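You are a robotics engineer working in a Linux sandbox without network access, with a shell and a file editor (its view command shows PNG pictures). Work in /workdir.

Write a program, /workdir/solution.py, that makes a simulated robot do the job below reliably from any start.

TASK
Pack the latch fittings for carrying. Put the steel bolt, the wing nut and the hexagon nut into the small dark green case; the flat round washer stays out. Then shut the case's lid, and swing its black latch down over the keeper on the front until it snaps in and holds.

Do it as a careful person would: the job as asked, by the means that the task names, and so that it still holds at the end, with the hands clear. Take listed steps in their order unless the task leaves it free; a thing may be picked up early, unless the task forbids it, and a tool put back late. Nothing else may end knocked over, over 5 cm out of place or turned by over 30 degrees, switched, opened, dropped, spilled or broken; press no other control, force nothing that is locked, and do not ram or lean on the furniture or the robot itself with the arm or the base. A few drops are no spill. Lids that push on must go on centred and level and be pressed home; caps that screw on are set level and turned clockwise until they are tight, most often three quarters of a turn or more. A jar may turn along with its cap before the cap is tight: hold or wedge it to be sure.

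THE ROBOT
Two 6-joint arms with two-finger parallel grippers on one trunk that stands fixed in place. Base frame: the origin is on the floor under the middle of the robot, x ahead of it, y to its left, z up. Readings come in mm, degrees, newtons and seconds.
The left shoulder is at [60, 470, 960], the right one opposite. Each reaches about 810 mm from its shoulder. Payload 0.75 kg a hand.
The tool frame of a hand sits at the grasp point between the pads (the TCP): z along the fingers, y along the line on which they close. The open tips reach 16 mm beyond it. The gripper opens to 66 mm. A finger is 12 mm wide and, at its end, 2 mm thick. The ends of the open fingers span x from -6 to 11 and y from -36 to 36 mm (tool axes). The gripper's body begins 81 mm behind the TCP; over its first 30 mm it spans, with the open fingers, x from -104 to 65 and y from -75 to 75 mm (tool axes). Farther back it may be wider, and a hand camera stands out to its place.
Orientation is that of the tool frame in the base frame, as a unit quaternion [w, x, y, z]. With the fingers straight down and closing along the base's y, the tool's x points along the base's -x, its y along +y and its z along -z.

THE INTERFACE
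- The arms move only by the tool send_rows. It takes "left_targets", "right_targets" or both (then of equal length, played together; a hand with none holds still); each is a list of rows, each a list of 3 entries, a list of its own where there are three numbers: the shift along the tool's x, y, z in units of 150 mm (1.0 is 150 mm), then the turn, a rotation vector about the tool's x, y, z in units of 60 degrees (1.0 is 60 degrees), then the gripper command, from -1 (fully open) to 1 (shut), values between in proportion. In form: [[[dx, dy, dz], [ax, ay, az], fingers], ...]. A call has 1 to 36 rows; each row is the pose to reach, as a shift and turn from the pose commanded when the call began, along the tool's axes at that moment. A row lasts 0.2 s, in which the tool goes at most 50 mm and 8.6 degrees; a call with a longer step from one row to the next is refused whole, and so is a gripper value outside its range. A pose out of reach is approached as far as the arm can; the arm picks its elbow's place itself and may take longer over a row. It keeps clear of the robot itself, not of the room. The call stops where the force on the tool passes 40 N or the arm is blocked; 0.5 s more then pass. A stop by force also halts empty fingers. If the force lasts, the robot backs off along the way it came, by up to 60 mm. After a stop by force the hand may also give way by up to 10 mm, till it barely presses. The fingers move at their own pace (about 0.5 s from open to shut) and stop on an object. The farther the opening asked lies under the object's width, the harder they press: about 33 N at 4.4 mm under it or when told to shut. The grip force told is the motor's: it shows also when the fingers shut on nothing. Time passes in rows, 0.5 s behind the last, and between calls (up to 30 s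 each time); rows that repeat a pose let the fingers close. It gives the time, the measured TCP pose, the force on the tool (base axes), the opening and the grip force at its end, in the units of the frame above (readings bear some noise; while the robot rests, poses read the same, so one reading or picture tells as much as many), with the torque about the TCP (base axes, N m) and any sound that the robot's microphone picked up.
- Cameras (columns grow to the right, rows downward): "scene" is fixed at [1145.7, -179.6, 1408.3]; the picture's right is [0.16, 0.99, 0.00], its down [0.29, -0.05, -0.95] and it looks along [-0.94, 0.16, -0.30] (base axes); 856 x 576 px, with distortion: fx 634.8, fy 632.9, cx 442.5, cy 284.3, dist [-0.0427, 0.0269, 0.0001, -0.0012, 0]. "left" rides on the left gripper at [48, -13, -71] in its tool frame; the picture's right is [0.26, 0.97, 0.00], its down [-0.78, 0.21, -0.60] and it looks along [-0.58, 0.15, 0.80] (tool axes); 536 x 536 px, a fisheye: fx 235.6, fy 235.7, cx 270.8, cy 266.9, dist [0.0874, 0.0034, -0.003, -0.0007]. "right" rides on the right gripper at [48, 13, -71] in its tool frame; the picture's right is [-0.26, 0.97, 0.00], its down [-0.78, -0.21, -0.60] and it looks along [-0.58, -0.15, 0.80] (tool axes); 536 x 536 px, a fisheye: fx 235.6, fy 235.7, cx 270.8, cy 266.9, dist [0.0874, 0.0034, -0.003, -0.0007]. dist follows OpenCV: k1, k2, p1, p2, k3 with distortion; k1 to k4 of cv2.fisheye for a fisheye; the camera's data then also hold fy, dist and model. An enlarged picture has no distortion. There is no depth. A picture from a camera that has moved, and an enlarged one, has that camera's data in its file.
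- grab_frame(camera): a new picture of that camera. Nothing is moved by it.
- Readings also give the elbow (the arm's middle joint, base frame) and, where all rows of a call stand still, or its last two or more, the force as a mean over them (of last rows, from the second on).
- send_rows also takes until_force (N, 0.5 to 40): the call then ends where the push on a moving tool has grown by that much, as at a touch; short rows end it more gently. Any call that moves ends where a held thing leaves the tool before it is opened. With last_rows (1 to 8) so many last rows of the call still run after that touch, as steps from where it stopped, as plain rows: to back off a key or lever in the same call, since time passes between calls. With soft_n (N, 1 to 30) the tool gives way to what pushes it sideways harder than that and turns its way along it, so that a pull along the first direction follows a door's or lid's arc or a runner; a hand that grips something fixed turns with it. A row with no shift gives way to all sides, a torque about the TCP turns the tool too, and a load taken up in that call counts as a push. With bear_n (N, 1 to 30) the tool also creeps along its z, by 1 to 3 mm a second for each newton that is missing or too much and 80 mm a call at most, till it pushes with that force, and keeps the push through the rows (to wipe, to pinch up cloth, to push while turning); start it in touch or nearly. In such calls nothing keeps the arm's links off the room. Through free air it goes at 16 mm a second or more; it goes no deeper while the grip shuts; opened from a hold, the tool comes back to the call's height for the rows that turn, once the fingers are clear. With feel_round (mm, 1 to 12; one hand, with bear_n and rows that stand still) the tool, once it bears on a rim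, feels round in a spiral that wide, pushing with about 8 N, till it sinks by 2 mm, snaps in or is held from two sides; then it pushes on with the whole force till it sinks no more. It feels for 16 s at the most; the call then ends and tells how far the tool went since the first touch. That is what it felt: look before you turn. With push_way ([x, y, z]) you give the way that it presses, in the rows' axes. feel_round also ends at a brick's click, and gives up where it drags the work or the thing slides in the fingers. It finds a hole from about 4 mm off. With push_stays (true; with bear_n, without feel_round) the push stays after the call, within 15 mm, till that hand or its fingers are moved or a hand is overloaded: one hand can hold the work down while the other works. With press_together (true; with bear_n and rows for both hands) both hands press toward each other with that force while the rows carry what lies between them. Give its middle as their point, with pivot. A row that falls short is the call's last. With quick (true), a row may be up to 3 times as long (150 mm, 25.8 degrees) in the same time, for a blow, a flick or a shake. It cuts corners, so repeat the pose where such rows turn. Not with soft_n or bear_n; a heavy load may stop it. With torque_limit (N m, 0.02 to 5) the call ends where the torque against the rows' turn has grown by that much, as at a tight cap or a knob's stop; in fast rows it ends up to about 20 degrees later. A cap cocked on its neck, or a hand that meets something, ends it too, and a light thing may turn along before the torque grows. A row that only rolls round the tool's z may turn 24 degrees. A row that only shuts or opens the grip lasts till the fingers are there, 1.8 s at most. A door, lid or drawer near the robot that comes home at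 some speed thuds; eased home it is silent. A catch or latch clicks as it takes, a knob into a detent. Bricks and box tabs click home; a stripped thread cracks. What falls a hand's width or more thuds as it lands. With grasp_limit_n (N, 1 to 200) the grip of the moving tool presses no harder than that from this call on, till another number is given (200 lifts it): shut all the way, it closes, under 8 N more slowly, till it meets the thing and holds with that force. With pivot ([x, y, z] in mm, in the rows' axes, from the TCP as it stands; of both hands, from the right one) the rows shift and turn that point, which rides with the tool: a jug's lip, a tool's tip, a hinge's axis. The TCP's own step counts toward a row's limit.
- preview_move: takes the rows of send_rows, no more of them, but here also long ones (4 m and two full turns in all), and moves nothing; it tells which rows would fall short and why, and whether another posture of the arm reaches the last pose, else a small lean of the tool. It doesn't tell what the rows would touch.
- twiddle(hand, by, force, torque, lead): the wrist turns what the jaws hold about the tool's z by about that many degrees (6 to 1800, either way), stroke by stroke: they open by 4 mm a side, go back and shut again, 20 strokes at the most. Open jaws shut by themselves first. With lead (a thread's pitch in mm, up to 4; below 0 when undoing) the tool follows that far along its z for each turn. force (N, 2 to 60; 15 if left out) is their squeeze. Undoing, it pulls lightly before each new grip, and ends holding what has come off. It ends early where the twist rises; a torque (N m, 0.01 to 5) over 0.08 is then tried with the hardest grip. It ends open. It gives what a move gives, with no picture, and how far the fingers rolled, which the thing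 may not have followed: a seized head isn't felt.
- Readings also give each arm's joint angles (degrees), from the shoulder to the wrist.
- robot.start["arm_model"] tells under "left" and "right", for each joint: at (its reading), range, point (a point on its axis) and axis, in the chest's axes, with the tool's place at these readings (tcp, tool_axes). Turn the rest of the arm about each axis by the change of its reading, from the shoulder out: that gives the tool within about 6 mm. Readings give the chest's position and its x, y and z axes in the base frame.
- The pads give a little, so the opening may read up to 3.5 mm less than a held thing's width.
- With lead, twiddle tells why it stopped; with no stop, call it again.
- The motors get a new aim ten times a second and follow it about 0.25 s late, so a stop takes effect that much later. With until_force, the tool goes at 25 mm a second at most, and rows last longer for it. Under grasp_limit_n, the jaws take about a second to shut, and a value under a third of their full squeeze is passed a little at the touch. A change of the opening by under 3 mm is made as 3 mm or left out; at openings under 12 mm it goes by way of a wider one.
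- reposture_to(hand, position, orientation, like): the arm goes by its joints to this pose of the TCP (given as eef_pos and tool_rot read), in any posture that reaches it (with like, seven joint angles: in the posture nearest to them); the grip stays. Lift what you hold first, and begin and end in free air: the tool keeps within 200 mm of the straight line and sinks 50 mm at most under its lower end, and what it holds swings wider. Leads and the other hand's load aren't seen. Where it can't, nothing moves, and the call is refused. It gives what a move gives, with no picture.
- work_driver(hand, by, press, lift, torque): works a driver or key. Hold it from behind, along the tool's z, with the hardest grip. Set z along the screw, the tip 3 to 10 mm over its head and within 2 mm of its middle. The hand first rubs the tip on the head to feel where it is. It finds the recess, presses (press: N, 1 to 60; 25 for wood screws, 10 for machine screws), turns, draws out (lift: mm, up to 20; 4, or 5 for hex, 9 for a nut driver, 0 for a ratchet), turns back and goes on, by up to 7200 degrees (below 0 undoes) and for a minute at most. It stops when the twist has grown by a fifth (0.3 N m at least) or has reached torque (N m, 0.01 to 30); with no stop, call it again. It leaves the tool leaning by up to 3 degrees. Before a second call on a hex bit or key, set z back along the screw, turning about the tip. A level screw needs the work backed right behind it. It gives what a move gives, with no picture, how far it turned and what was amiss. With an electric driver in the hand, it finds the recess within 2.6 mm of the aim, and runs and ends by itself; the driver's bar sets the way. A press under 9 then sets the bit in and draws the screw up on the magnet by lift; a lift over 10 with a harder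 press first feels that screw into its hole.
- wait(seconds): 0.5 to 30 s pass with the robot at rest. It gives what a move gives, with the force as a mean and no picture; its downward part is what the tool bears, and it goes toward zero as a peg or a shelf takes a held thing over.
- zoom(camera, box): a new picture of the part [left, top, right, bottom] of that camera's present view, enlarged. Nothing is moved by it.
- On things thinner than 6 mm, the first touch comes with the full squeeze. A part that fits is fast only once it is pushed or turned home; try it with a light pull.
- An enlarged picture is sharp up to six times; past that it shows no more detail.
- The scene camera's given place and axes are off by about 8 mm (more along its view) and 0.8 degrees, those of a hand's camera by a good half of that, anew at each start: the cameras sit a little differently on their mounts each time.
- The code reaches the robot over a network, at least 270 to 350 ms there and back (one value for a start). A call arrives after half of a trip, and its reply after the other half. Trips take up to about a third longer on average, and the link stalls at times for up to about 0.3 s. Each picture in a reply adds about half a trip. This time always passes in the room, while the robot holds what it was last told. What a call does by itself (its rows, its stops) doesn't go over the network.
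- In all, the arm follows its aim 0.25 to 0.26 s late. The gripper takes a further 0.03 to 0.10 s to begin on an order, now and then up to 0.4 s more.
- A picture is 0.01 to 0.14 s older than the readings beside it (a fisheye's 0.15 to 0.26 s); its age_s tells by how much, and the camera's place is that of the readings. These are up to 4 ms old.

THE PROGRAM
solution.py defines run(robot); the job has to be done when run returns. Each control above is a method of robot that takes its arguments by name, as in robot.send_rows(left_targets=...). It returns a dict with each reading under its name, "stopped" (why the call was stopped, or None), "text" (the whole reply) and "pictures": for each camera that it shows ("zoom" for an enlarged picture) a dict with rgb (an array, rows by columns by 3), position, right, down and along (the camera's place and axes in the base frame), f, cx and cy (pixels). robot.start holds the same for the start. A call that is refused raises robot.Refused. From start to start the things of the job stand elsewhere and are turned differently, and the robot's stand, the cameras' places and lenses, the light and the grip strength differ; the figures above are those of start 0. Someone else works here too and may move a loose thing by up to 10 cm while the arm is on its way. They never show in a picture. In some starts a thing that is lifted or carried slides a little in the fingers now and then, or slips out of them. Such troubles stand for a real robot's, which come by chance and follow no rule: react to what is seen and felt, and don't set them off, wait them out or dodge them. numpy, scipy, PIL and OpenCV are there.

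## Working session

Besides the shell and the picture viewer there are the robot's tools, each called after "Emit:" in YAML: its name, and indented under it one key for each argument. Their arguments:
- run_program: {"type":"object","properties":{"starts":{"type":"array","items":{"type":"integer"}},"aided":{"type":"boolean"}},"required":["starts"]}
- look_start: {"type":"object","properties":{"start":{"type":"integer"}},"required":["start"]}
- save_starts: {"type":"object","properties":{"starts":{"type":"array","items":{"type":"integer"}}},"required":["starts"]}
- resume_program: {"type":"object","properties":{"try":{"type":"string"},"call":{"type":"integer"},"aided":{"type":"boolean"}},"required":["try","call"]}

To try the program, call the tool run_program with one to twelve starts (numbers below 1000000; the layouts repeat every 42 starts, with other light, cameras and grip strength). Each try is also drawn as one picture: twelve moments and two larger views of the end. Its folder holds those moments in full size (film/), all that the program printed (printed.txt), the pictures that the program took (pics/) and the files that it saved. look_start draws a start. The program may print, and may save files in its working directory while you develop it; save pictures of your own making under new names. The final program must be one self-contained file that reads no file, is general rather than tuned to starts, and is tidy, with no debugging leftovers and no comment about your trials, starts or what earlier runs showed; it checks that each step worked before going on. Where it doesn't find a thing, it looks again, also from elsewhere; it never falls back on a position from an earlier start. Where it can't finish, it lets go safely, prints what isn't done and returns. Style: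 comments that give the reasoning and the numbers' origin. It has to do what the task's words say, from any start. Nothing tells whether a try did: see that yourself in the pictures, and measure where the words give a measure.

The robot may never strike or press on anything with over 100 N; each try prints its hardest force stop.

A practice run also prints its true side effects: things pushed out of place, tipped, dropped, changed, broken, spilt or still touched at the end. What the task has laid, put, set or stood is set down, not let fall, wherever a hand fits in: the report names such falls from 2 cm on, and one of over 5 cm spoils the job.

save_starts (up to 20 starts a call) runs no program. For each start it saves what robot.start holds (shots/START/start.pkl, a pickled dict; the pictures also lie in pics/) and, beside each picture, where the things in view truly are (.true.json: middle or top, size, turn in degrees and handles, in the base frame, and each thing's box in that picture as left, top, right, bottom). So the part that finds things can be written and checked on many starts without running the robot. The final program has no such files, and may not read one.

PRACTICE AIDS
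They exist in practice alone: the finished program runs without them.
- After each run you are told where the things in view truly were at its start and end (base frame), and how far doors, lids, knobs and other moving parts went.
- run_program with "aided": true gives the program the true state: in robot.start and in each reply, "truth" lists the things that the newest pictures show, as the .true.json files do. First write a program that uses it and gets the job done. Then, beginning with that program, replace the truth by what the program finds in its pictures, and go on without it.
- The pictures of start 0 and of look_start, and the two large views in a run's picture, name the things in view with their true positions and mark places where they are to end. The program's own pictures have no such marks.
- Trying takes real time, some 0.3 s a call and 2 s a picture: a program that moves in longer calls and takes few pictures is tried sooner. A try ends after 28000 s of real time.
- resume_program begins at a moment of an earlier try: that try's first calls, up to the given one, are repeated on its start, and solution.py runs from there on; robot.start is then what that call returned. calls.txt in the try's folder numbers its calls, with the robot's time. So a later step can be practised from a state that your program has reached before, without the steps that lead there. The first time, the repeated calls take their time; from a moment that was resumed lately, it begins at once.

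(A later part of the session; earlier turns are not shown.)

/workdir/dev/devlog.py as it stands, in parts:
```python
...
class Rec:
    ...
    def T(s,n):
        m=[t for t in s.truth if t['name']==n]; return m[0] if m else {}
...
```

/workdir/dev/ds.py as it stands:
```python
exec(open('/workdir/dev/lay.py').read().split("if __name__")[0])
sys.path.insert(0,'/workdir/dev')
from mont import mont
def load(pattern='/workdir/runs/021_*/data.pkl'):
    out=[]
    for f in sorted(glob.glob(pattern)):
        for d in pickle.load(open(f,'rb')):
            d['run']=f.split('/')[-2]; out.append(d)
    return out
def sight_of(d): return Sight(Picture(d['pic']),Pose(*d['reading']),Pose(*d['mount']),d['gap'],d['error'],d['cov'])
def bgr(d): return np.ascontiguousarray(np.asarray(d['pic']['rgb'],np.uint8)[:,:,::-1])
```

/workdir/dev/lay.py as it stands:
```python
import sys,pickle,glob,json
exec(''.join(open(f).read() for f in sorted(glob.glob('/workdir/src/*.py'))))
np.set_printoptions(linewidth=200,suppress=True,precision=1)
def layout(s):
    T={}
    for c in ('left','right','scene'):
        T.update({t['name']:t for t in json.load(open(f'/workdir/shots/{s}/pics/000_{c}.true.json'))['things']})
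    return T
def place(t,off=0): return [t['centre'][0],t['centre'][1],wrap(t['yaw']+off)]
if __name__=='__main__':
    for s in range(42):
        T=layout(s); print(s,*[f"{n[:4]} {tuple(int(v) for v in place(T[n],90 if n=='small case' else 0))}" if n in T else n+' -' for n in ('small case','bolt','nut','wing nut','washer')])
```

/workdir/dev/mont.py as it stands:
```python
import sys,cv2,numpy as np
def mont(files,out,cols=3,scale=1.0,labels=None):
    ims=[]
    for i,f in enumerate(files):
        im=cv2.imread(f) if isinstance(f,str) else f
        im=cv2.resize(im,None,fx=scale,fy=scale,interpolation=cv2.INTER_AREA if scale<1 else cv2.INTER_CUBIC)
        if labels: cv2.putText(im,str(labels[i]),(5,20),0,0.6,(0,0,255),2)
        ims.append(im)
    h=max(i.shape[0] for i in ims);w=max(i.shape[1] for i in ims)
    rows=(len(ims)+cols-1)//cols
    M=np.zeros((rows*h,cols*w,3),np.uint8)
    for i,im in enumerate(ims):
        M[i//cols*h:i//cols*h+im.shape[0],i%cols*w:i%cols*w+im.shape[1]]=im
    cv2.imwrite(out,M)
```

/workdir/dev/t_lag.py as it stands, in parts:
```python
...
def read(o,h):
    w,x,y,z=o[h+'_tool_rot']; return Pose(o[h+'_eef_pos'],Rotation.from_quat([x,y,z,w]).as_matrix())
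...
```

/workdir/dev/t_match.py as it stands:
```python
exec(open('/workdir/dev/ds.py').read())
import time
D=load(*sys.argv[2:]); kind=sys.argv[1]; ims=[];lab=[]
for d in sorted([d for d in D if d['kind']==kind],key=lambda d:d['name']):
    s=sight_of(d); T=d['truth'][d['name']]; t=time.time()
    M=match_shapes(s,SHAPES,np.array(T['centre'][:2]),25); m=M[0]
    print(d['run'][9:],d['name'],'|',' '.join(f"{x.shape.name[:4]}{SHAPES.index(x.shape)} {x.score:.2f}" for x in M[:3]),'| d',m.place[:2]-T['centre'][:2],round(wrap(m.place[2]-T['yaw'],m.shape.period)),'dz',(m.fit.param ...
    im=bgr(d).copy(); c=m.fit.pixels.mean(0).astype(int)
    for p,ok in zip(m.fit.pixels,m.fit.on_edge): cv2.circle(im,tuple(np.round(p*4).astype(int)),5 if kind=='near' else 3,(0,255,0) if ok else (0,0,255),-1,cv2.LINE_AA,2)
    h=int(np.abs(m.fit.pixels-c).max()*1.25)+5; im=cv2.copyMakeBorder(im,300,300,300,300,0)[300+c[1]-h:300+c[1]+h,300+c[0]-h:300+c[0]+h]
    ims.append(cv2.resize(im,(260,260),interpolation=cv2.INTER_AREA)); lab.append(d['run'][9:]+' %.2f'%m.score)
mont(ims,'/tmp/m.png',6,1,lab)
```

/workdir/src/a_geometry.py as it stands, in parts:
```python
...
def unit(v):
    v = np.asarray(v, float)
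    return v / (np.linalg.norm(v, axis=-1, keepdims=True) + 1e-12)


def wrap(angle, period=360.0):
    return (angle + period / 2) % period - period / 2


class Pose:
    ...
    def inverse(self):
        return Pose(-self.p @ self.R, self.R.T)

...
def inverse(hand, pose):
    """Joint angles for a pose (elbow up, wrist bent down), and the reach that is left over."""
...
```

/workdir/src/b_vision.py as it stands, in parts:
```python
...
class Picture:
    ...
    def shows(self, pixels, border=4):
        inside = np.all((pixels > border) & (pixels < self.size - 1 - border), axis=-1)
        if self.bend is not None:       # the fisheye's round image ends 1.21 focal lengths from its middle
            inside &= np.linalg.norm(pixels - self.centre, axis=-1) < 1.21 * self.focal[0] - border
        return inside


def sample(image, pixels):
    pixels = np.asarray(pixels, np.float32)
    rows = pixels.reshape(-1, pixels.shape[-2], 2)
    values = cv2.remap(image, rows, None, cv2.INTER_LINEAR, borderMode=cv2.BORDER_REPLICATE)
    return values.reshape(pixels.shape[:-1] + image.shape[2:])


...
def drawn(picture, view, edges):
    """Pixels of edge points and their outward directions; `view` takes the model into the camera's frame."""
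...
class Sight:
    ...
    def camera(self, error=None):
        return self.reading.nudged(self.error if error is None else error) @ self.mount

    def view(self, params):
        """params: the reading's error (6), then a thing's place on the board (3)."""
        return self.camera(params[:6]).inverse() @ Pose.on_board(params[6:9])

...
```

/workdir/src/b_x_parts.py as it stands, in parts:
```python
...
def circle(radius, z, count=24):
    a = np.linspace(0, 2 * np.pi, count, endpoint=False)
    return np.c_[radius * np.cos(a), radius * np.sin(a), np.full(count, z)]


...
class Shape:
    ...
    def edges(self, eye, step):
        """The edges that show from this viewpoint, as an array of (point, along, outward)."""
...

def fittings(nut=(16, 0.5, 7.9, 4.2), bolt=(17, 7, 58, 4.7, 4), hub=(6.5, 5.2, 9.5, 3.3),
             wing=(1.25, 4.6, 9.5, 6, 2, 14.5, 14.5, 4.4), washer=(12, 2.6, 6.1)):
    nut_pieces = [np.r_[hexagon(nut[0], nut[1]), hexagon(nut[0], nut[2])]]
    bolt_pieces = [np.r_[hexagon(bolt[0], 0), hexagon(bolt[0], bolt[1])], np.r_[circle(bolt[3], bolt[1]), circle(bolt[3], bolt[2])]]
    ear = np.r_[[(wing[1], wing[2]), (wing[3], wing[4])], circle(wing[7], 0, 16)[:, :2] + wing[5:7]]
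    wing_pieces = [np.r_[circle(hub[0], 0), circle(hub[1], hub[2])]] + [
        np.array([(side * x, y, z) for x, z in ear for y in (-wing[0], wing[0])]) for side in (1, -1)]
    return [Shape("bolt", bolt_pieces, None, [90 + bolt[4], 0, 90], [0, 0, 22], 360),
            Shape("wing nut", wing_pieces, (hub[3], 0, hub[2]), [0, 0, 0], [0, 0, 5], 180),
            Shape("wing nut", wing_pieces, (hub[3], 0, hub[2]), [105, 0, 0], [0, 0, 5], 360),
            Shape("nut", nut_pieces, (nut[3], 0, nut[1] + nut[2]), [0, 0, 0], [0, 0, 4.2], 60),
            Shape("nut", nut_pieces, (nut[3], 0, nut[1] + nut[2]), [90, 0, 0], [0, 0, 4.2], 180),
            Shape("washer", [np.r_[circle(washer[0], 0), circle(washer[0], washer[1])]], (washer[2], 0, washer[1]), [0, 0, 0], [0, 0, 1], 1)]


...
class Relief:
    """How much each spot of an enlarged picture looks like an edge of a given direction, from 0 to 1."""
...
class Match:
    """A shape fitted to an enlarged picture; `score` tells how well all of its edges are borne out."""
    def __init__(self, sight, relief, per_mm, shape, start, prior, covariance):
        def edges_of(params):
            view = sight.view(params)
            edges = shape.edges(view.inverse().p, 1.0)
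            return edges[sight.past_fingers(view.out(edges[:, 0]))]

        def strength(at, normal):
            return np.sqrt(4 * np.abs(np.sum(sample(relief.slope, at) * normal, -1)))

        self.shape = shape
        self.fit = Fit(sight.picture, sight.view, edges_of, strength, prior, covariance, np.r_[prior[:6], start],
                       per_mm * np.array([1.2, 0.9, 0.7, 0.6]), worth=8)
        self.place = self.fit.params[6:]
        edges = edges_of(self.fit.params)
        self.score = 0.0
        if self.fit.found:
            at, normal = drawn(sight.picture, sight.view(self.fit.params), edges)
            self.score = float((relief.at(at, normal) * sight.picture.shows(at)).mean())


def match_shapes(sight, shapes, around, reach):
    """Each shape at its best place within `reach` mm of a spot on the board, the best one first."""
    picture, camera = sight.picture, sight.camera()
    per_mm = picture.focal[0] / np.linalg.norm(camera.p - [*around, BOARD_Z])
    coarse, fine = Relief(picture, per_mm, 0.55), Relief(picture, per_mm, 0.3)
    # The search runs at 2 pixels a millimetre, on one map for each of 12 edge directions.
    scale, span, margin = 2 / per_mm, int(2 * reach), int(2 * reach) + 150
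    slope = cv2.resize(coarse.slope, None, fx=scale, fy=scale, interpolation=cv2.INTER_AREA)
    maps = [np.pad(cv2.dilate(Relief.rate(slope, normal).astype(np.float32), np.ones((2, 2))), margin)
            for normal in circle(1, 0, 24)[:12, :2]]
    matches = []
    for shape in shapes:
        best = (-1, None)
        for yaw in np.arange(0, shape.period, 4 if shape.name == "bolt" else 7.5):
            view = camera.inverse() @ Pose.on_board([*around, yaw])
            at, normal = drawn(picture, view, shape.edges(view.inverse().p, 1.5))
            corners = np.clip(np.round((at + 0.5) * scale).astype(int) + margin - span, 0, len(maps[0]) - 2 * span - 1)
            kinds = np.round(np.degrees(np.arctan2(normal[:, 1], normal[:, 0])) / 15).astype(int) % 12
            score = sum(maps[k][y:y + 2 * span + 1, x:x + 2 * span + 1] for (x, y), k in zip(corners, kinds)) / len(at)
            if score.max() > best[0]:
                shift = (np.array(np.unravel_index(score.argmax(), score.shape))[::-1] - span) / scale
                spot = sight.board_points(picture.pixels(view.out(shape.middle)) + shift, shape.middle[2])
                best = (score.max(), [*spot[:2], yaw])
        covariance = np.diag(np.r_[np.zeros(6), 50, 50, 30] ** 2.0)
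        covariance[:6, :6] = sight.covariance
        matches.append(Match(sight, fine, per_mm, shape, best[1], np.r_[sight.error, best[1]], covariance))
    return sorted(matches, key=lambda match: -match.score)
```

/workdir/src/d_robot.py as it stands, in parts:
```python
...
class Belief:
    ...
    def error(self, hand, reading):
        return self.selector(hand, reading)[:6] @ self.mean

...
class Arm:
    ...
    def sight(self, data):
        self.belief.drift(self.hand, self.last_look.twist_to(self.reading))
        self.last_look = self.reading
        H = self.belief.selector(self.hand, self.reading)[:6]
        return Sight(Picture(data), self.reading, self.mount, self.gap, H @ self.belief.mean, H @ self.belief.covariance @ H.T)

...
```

View /tmp/m.png

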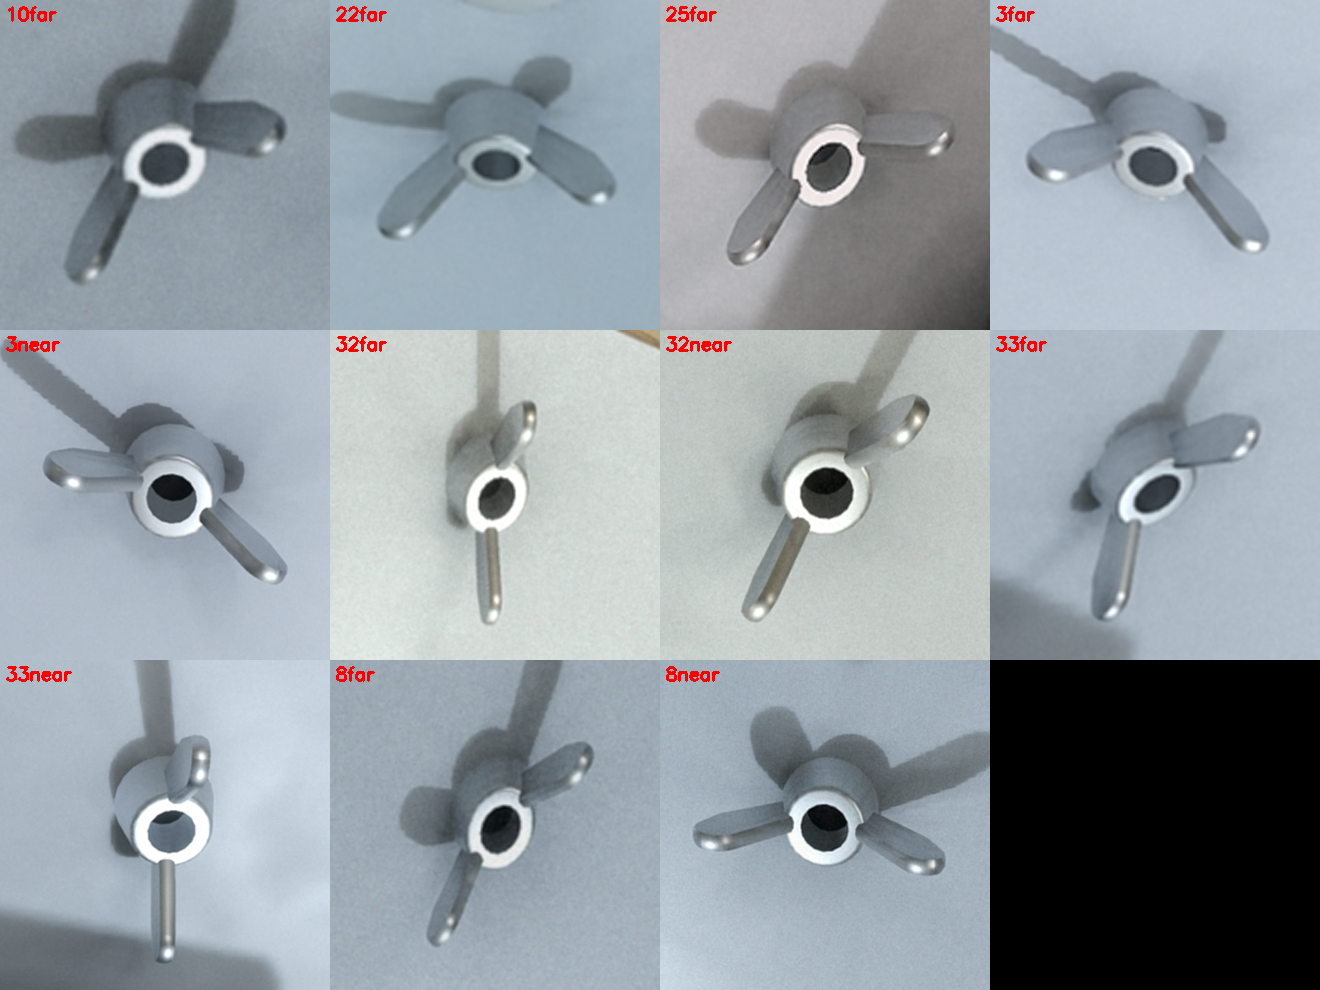

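```bash
cd /workdir && cat > dev/t_dims.py <<'E'
exec(open('/workdir/dev/ds.py').read())
from scipy.optimize import minimize
import time
D=load(); name,key,idx=sys.argv[1],sys.argv[2],int(sys.argv[3]); dims=eval(sys.argv[4]); steps=eval(sys.argv[5])
items=[]
def shape_of(dims): return fittings(**dims)[idx]
sh=shape_of(dims)
for d in D:
    if d['name']==name and d['kind'] in('near','far'):
        s=sight_of(d); T=d['truth'][name]
        m=match_shapes(s,[sh],np.array(T['centre'][:2]),25)[0]
        if abs(wrap(m.place[2]-T['yaw'],sh.period))>12: print('skip',d['run'],d['kind']); continue
        pm=s.picture.focal[0]/np.linalg.norm(s.camera().p-[*m.place[:2],921])
        p=m.fit.params.copy()
        items.append([s,Relief(s.picture,pm,0.4),p,d])
print(len(items))
def sc(sh,it,p,edges=None):
    s,r=it[0],it[1]; v=s.view(p)
    if edges is None: edges=sh.edges(v.inverse().p,0.7)
    at,n=drawn(s.picture,v,edges); g=np.abs(np.sum(sample(r.slope,at)*n,-1))
    return (g/(1+g)).mean()-0.002*((p[2]-s.error[2])/4)**2
def refit(sh,it,n=60):
    e=sh.edges(it[0].view(it[2]).inverse().p,0.7); p0=it[2].copy()
    ray=unit(it[0].camera().p-[*p0[6:8],921])
    def P(x):
        p=p0.copy(); p[6:9]+=x[:3]*[1,1,3]; p[:3]+=ray*x[3]*6; return p
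    r=minimize(lambda x:-sc(sh,it,P(x),e),np.zeros(4),method='Nelder-Mead',options=dict(initial_simplex=np.r_[np.zeros((1,4)),np.eye(4)*.4],maxfev=n))
    return P(r.x),-r.fun
def total(dims,n=25,keep=False):
    sh=shape_of(dims); t=0
    for it in items:
        p,v=refit(sh,it,n); t+=v
        if keep: it[2]=p
    return t/len(items)
for rnd in range(5):
    total(dims,80,True); best=total(dims)
    for k in steps:
        for i,st in enumerate(steps[k]):
            if not st: continue
            for sg in (1,-1):
                moved=False
                while True:
                    t=dict(dims); v=list(t[k]); v[i]=round(v[i]+sg*st*(1 if rnd<3 else .5),2); t[k]=tuple(v); val=total(t)
                    if val>best+1e-4: best=val; dims=t; moved=True; total(dims,25,True)
                    else: break
                if moved: break
    print(round(best,3),dims,np.array([it[2][2]-it[0].error[2] for it in items]),flush=True)
sh=shape_of(dims); ims=[]
for s,r,p,d in items:
    at,_=drawn(s.picture,s.view(p),sh.edges(s.view(p).inverse().p,1)); c=at.mean(0).astype(int); h=int(np.abs(at-c).max()*1.25)+5
    im=cv2.resize(cv2.copyMakeBorder(bgr(d),300,300,300,300,0)[300+c[1]-h:300+c[1]+h,300+c[0]-h:300+c[0]+h],(300,300),interpolation=cv2.INTER_CUBIC)
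    for u in ((at-c+h+.5)*150/h-.5): cv2.circle(im,tuple(np.round(u*4).astype(int)),4,(0,0,255),-1,cv2.LINE_AA,2)
    ims.append(im)
mont(ims[:8],f'/tmp/m{idx}.png',4)
E
(timeout 550 python dev/t_dims.py "wing nut" hub 1 "dict(hub=(8,6.2,10,3.5),wing=(1.5,5.5,10,7.3,3,15.5,15.5,3.8))" "dict(hub=(.3,.3,.5,.2),wing=(.2,0,.6,0,1,.5,.5,.4))" > /tmp/o1 2>&1 &) ; timeout 550 python dev/t_dims.py bolt bolt 0 "dict(bolt=(17,7,58,4.7,4))" "dict(bolt=(.4,.4,0,.2,1))"; timeout 200 python dev/t_dims.py nut nut 3 "dict(nut=(16.5,0.5,7.9,4.2))" "dict(nut=(.3,.3,.3,.15))"; cat /tmp/o1
```

```text
14
0.592 {'bolt': (17, 6.2, 58, 4.7, 5)} [ 9.1  6.7  8.3 -2.2  6.9  3.1 10.4  9.8  3.1  3.   6.2  1.   3.8  1.8]
0.595 {'bolt': (17, 6.2, 58, 4.7, 5)} [ 8.9  6.6  8.3 -2.1  7.4  3.3 10.8  9.6  2.8  3.4  5.9  0.9  3.8  1.6]
0.595 {'bolt': (17, 6.2, 58, 4.7, 5)} [ 9.   6.5  8.3 -2.1  7.4  3.3 10.7  9.6  2.8  3.4  6.   0.9  3.9  1.6]
0.595 {'bolt': (17, 6.2, 58, 4.7, 5)} [ 8.8  6.5  8.3 -2.1  7.4  3.3 10.7  9.6  2.8  3.4  6.   0.9  3.9  1.6]
0.595 {'bolt': (17, 6.2, 58, 4.7, 5)} [ 9.   6.5  8.3 -2.1  7.4  3.3 10.7  9.6  2.8  3.4  6.   0.9  3.9  1.6]
13
0.584 {'nut': (16.8, 0.5, 7.6, 4.2)} [ -2.   -4.4  -0.6  -7.   -2.6   3.6  -0.8   5.8   0.1  -4.3 -10.4  -2.1  -3.2]
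0.585 {'nut': (16.8, 0.5, 7.6, 4.35)} [ -1.3  -4.5  -1.   -7.   -2.9   3.4   0.3   5.5   1.4  -4.9 -10.3  -1.6  -3.1]
0.585 {'nut': (16.8, 0.5, 7.6, 4.35)} [ -1.3  -4.5  -1.   -7.   -2.3   3.7   0.3   5.7   1.4  -4.9 -10.3  -2.1  -3. ]
0.586 {'nut': (16.8, 0.35, 7.6, 4.35)} [-0.7 -4.1  0.3 -6.7 -2.3  3.5  1.1  6.1  0.9 -4.3 -9.6 -1.  -2.8]
0.587 {'nut': (16.8, 0.35, 7.6, 4.35)} [-0.9 -4.4 -0.4 -6.9 -1.7  3.7  0.8  6.2  1.9 -4.1 -9.8 -0.8 -2.5]
11
0.621 {'hub': (8.3, 6.2, 8.5, 3.9), 'wing': (1.1, 5.5, 9.4, 7.3, 2, 15.5, 15.5, 3.8)} [ 3.3  2.5  3.2  5.7  2.1  6.3 -0.3  7.6  0.3  5.8  3.4]
0.624 {'hub': (8.3, 6.2, 8.5, 3.9), 'wing': (1.1, 5.5, 9.4, 7.3, 2, 15.5, 15.5, 3.8)} [ 3.5  2.8  2.2  6.4  1.3  6.9 -0.6  7.1  0.1  6.3  2.3]
0.624 {'hub': (8.3, 6.2, 8.5, 3.9), 'wing': (1.1, 5.5, 9.4, 7.3, 2, 15.5, 15.5, 3.8)} [ 3.5  2.7  2.3  6.4  1.3  6.1 -0.7  7.2  0.1  6.3  2.3]
0.625 {'hub': (8.3, 6.05, 8.5, 3.9), 'wing': (1.1, 5.5, 9.1, 7.3, 1.5, 15.5, 15.5, 3.8)} [ 3.3  3.   2.7  7.6  1.2  5.8 -0.5  6.1 -1.1  6.9  2.4]
0.627 {'hub': (8.15, 6.05, 8.5, 3.9), 'wing': (1.1, 5.5, 9.1, 7.3, 1.5, 15.5, 15.5, 3.8)} [ 1.8  3.4  2.4  6.9  2.   6.1 -0.5  4.8 -0.6  5.6  1.8]
```

```bash
cd /workdir && python - <<'E'
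import re
s=open('src/b_x_parts.py').read()
s=s.replace("""nut=(16, 0.5, 7.9, 4.2), bolt=(17, 7, 58, 4.7, 4), hub=(6.5, 5.2, 9.5, 3.3),
             wing=(1.25, 4.6, 9.5, 6, 2, 14.5, 14.5, 4.4), washer=(12, 2.6, 6.1)""","""nut=(17, 0.4, 7.7, 4.35), bolt=(17, 6.4, 56.6, 4.7, 4.5), hub=(8, 6, 8.5, 3.85),
             wing=(1.1, 5.4, 9.1, 7.2, 1.5, 15.3, 15.3, 3.7), washer=(12.1, 2.5, 6.4)""")
s=s.replace("self.score = float((relief.at(at, normal) * sight.picture.shows(at)).mean())","""rates = relief.at(at, normal) * sight.picture.shows(at)
            self.mean = rates.mean()
            self.score = float((rates.mean() - 0.1) * np.sqrt(len(rates)))""")
open('src/b_x_parts.py','w').write(s)
E
python dev/t_match.py near; cp /tmp/m.png /tmp/mn.png; python dev/t_match.py far
```

```text
10 bolt | bolt0 3.36 wing2 1.49 nut4 0.77 | d [ 8.5 12.1] 3 dz 2.3 0.4s
22 bolt | bolt0 3.95 nut4 1.69 wash5 1.64 | d [-9.4 -6.2] 2 dz -0.2 0.4s
25 bolt | nut4 2.96 wing1 1.67 bolt0 1.31 | d [-9.   4.5] -1 dz 2.4 0.4s
3 bolt | bolt0 4.95 nut4 3.74 wing1 1.70 | d [-8.9  3.8] 1 dz 4.9 0.4s
32 bolt | bolt0 4.78 nut4 1.44 wing1 1.42 | d [7.2 7.5] 0 dz -0.5 0.4s
33 bolt | bolt0 4.78 nut4 2.21 wing2 1.00 | d [4.6 4.3] 1 dz -3.3 0.4s
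8 bolt | bolt0 5.41 wing2 2.28 nut4 1.44 | d [-1.5 -5.4] 0 dz -1.3 0.4s
10 nut | nut3 5.10 wash5 2.19 wing1 1.76 | d [ 2.9 13.3] 3 dz -3.1 0.4s
22 nut | nut3 5.41 wash5 1.79 nut4 1.25 | d [-3.2  0.5] 2 dz -6.4 0.4s
25 nut | nut3 4.15 wash5 2.81 wing2 1.35 | d [1.4 2.5] 0 dz -5.9 0.4s
3 nut | nut3 4.79 wash5 1.64 nut4 1.61 | d [-2.9 13.4] 2 dz 6.7 0.4s
33 nut | nut3 5.12 wash5 2.39 nut4 1.76 | d [ 1.5 -4.7] 2 dz -8.7 0.4s
8 nut | nut3 4.92 wash5 2.37 nut4 0.89 | d [-0.3  0.6] 2 dz -0.8 0.4s
10 washer | wash5 7.17 nut3 2.15 wing1 1.97 | d [2.1 5.5] 0 dz -0.3 0.4s
25 washer | wash5 6.07 nut3 2.11 wing1 1.58 | d [1.8 1.9] 0 dz -6.2 0.4s
3 washer | wash5 6.84 wing2 2.07 wing1 2.07 | d [-0.9 -0.6] 0 dz -2.5 0.4s
32 washer | wash5 7.26 wing1 1.57 nut4 1.53 | d [-2.  11.1] 0 dz -4.1 0.4s
33 washer | wash5 6.04 nut3 2.21 wing1 2.04 | d [ 2.6 -1.9] 0 dz -4.5 0.4s
8 washer | wash5 4.60 nut3 1.75 nut4 1.29 | d [ 6.  -6.9] 0 dz -4.0 0.4s
3 wing nut | wing1 6.38 nut4 1.75 wash5 1.74 | d [-0.5 -1.3] 1 dz -2.1 0.4s
32 wing nut | wing1 6.08 wing2 1.76 nut4 1.75 | d [-1.3  7.5] 0 dz -3.2 0.4s
33 wing nut | wing1 5.69 nut3 2.24 bolt0 2.03 | d [ 4.7 -1.2] 3 dz -3.8 0.4s
8 wing nut | wing1 6.46 wing2 2.53 wash5 1.65 | d [ 4.7 -7. ] -1 dz -1.7 0.5s
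10 bolt | bolt0 3.68 nut4 1.43 wing1 1.36 | d [ 2.4 12.4] 1 dz 0.4 0.6s
22 bolt | bolt0 6.00 nut4 2.56 wash5 1.65 | d [-11.    3.9] 2 dz -0.1 0.5s
25 bolt | bolt0 3.21 wing2 1.47 nut4 1.06 | d [-8.7 10.1] 0 dz 0.4 0.6s
3 bolt | bolt0 6.12 nut4 2.30 nut3 1.00 | d [-7.3  2. ] 1 dz 2.4 0.5s
32 bolt | bolt0 4.71 wing1 2.00 nut4 1.25 | d [17.8  8.2] 1 dz 0.2 0.5s
33 bolt | bolt0 3.77 nut4 1.31 wash5 1.04 | d [0.3 8.3] 2 dz 0.9 0.4s
8 bolt | bolt0 3.19 nut3 1.23 wash5 1.20 | d [ 3.1 -9.1] 3 dz 1.1 0.5s
10 nut | nut3 4.53 nut4 1.83 wash5 1.81 | d [-0.2 13.8] 4 dz 0.4 0.5s
22 nut | nut3 4.74 wash5 1.77 wing1 1.09 | d [-6.5 10. ] 1 dz -0.5 0.5s
25 nut | nut3 3.74 wash5 1.72 wing2 1.19 | d [1.5 6.8] 0 dz -0.3 0.4s
3 nut | nut3 4.83 wash5 1.54 wing1 1.34 | d [-1.4  3.7] -1 dz -0.3 0.4s
32 nut | bolt0 4.25 wing2 1.70 nut4 1.03 | d [33.7  6.1] -129 dz -0.0 0.4s
33 nut | nut3 4.80 wing2 2.09 wash5 2.07 | d [-0.5  1.5] 1 dz -0.4 0.4s
8 nut | nut3 3.70 wash5 2.48 wing2 1.13 | d [ 5.9 -4.6] 1 dz -0.1 0.4s
10 washer | wash5 6.89 nut3 1.71 nut4 1.31 | d [ 6.3 15.3] 0 dz 0.2 0.4s
22 washer | wash5 4.27 wing1 1.42 nut4 1.40 | d [-2.3 19. ] 0 dz 0.4 0.4s
25 washer | wash5 6.61 nut4 1.89 nut3 1.86 | d [-1.1  0.8] 0 dz 0.8 0.5s
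3 washer | wash5 6.63 wing1 1.67 nut3 1.30 | d [0.2 4.5] 0 dz 0.4 0.4s
32 washer | wash5 5.70 wing1 1.60 nut4 1.18 | d [7.8 0.7] 0 dz -0.1 0.5s
33 washer | wash5 6.54 wing1 1.84 nut3 1.82 | d [ 6.9 -6.2] 0 dz 0.6 0.4s
8 washer | wash5 6.38 wing1 1.96 nut3 1.62 | d [ 6.3 -6. ] 0 dz 0.9 0.5s
10 wing nut | wing1 6.51 wing2 2.40 wash5 1.73 | d [ 3.6 16.3] 3 dz 0.0 0.4s
22 wing nut | wing1 5.07 wash5 4.15 nut3 1.42 | d [-1.  21.3] 3 dz 0.1 0.4s
25 wing nut | wing1 4.66 wash5 1.50 wing2 1.11 | d [-5.7  2.7] 0 dz 0.5 0.4s
3 wing nut | wing1 5.45 wing2 1.49 nut3 1.20 | d [1.7 4.8] 1 dz 0.1 0.5s
32 wing nut | wing1 5.28 wash5 1.35 wing2 1.33 | d [4.  3.8] -1 dz 0.4 0.5s
33 wing nut | wing1 5.40 wing2 1.35 nut4 1.12 | d [ 7.  -2.4] 0 dz 0.2 0.5s
8 wing nut | wing1 5.67 wing2 1.46 wash5 1.40 | d [ 2.2 -5.9] -1 dz 1.6 0.5s
```

View /tmp/m.png

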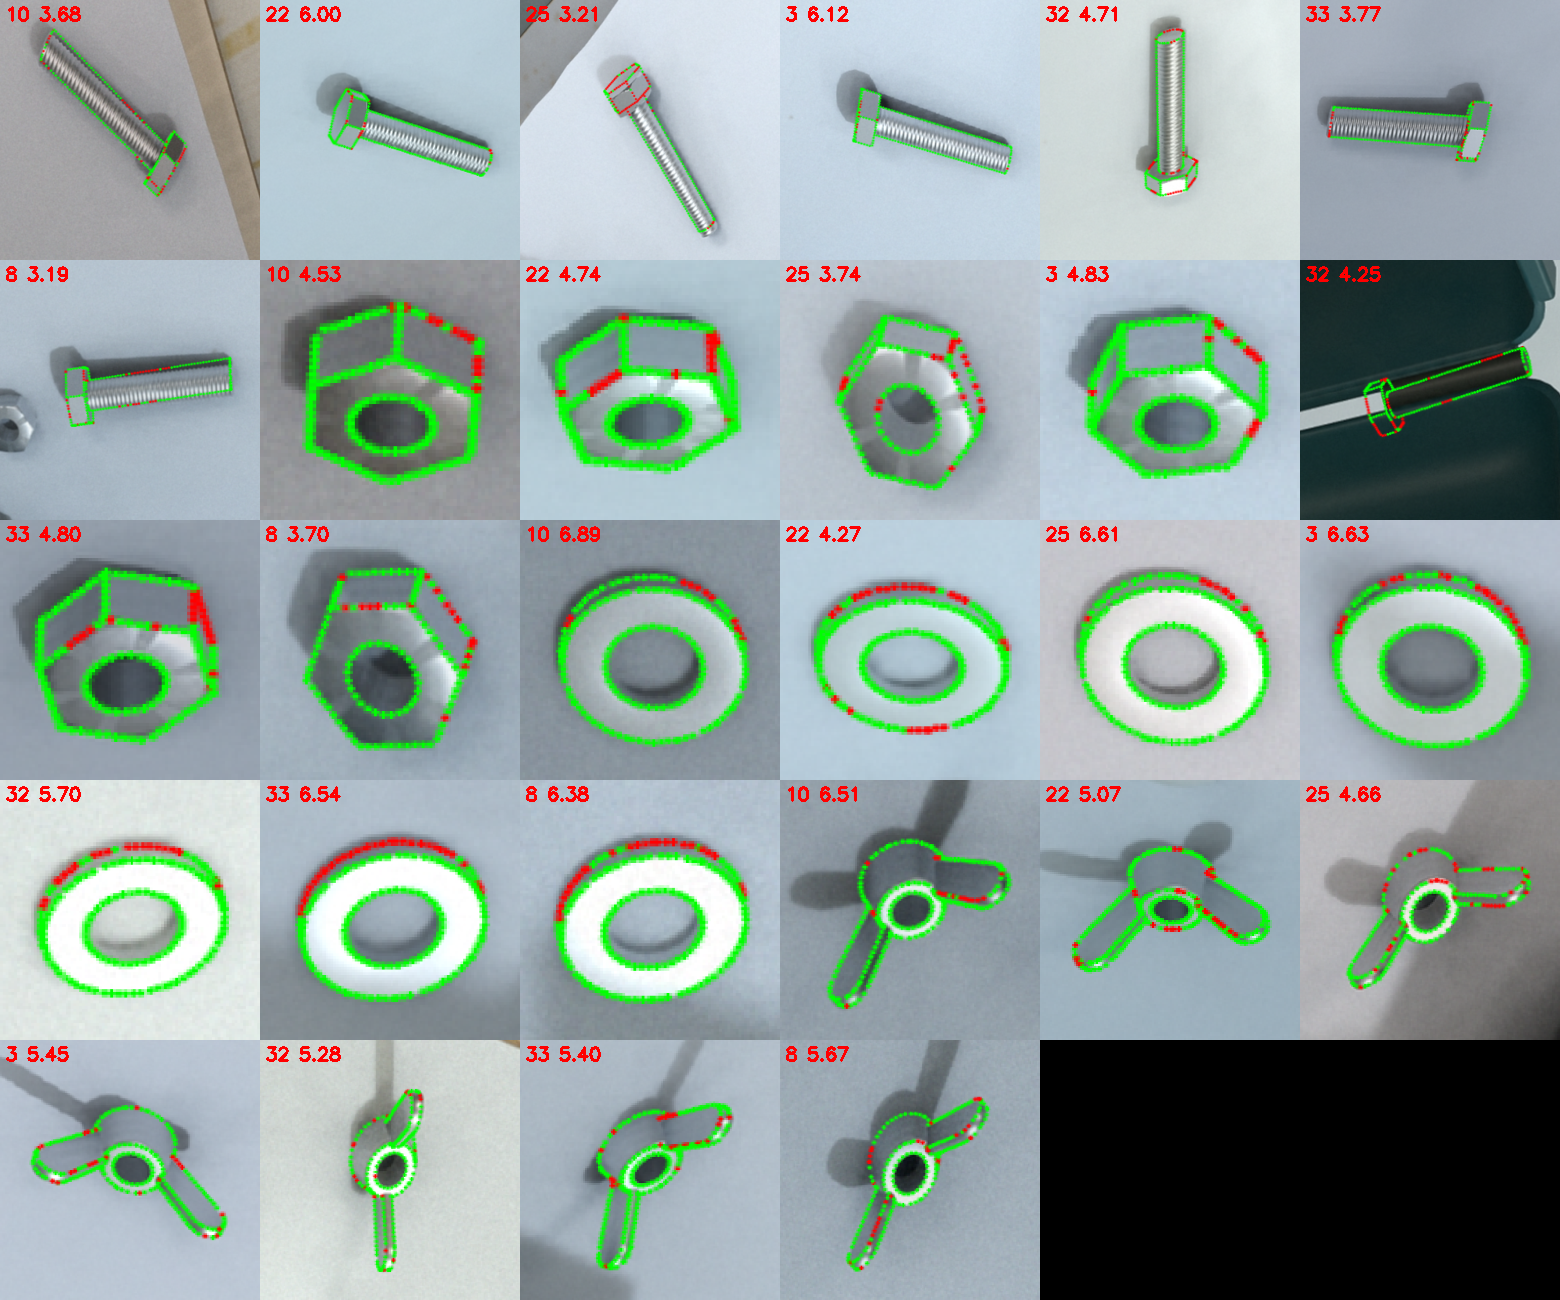

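```bash
cd /workdir && python - <<'E'
s=open('src/b_x_parts.py').read()
s=s.replace("matches.append(Match(sight, fine, per_mm,","matches.append(Match(sight, coarse if shape.name == 'bolt' else fine, per_mm,")
open('src/b_x_parts.py','w').write(s)
E
python dev/t_match.py far | grep "bolt |";  python dev/t_match.py near | cut -c1-90
```

```text
10 bolt | bolt0 4.79 nut4 1.43 wing1 1.36 | d [ 2.5 12.1] 1 dz -0.2 0.6s
22 bolt | bolt0 6.78 nut4 2.56 wash5 1.65 | d [-11.    4.1] 2 dz 0.1 0.4s
25 bolt | bolt0 4.56 wing2 1.47 nut4 1.06 | d [-8.8 10.1] 0 dz 0.6 0.5s
3 bolt | bolt0 7.65 nut4 2.30 nut3 1.00 | d [-7.2  1.9] 1 dz 2.1 0.4s
32 bolt | bolt0 6.05 wing1 2.00 nut4 1.25 | d [17.3  8.2] 1 dz 0.1 0.5s
33 bolt | bolt0 6.03 nut4 1.31 wash5 1.04 | d [0.2 8.7] 2 dz 1.3 0.5s
8 bolt | bolt0 3.85 nut3 1.23 wash5 1.20 | d [ 3.5 -9.3] 3 dz 0.5 0.5s
10 bolt | bolt0 5.79 wing2 1.49 nut4 0.77 | d [ 8.4 12.1] 3 dz 1.5 0.5s
22 bolt | bolt0 5.46 nut4 1.69 wash5 1.64 | d [-9.3 -6.1] 2 dz -0.7 0.4s
25 bolt | bolt0 3.66 nut4 2.96 wing1 1.67 | d [-8.   5.6] -2 dz 0.6 0.4s
3 bolt | bolt0 5.43 nut4 3.74 wing1 1.70 | d [-9.   3.8] 1 dz 5.2 0.4s
32 bolt | bolt0 6.07 nut4 1.44 wing1 1.42 | d [7.  7.5] 0 dz -0.3 0.4s
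33 bolt | bolt0 6.27 nut4 2.21 wing2 1.00 | d [4.6 4.3] 1 dz -3.2 0.4s
8 bolt | bolt0 6.45 wing2 2.28 nut4 1.44 | d [-1.4 -5.4] 0 dz -1.0 0.4s
10 nut | nut3 5.10 wash5 2.19 wing1 1.76 | d [ 2.9 13.3] 3 dz -3.1 0.4s
22 nut | nut3 5.41 wash5 1.79 nut4 1.25 | d [-3.2  0.5] 2 dz -6.4 0.4s
25 nut | nut3 4.15 wash5 2.81 wing2 1.35 | d [1.4 2.5] 0 dz -5.9 0.5s
3 nut | nut3 4.79 wash5 1.64 nut4 1.61 | d [-2.9 13.4] 2 dz 6.7 0.4s
33 nut | nut3 5.12 wash5 2.39 nut4 1.76 | d [ 1.5 -4.7] 2 dz -8.7 0.4s
8 nut | nut3 4.92 wash5 2.37 nut4 0.89 | d [-0.3  0.6] 2 dz -0.8 0.4s
10 washer | wash5 7.17 nut3 2.15 wing1 1.97 | d [2.1 5.5] 0 dz -0.3 0.4s
25 washer | wash5 6.07 nut3 2.11 wing1 1.58 | d [1.8 1.9] 0 dz -6.2 0.4s
3 washer | wash5 6.84 wing2 2.07 wing1 2.07 | d [-0.9 -0.6] 0 dz -2.5 0.4s
32 washer | wash5 7.26 wing1 1.57 nut4 1.53 | d [-2.  11.1] 0 dz -4.1 0.4s
33 washer | wash5 6.04 nut3 2.21 wing1 2.04 | d [ 2.6 -1.9] 0 dz -4.5 0.4s
8 washer | wash5 4.60 nut3 1.75 bolt0 1.54 | d [ 6.  -6.9] 0 dz -4.0 0.4s
3 wing nut | wing1 6.38 nut4 1.75 wash5 1.74 | d [-0.5 -1.3] 1 dz -2.1 0.4s
32 wing nut | wing1 6.08 wing2 1.76 nut4 1.75 | d [-1.3  7.5] 0 dz -3.2 0.4s
33 wing nut | wing1 5.69 bolt0 2.57 nut3 2.24 | d [ 4.7 -1.2] 3 dz -3.8 0.4s
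8 wing nut | wing1 6.46 wing2 2.53 wash5 1.65 | d [ 4.7 -7. ] -1 dz -1.7 0.4s
```

```bash
cd /workdir && python -c "
import cv2
im=cv2.imread('/tmp/m.png'); import numpy as np
cv2.imwrite('/tmp/m2.png',im[:260])"
```

```text
(no output)
```

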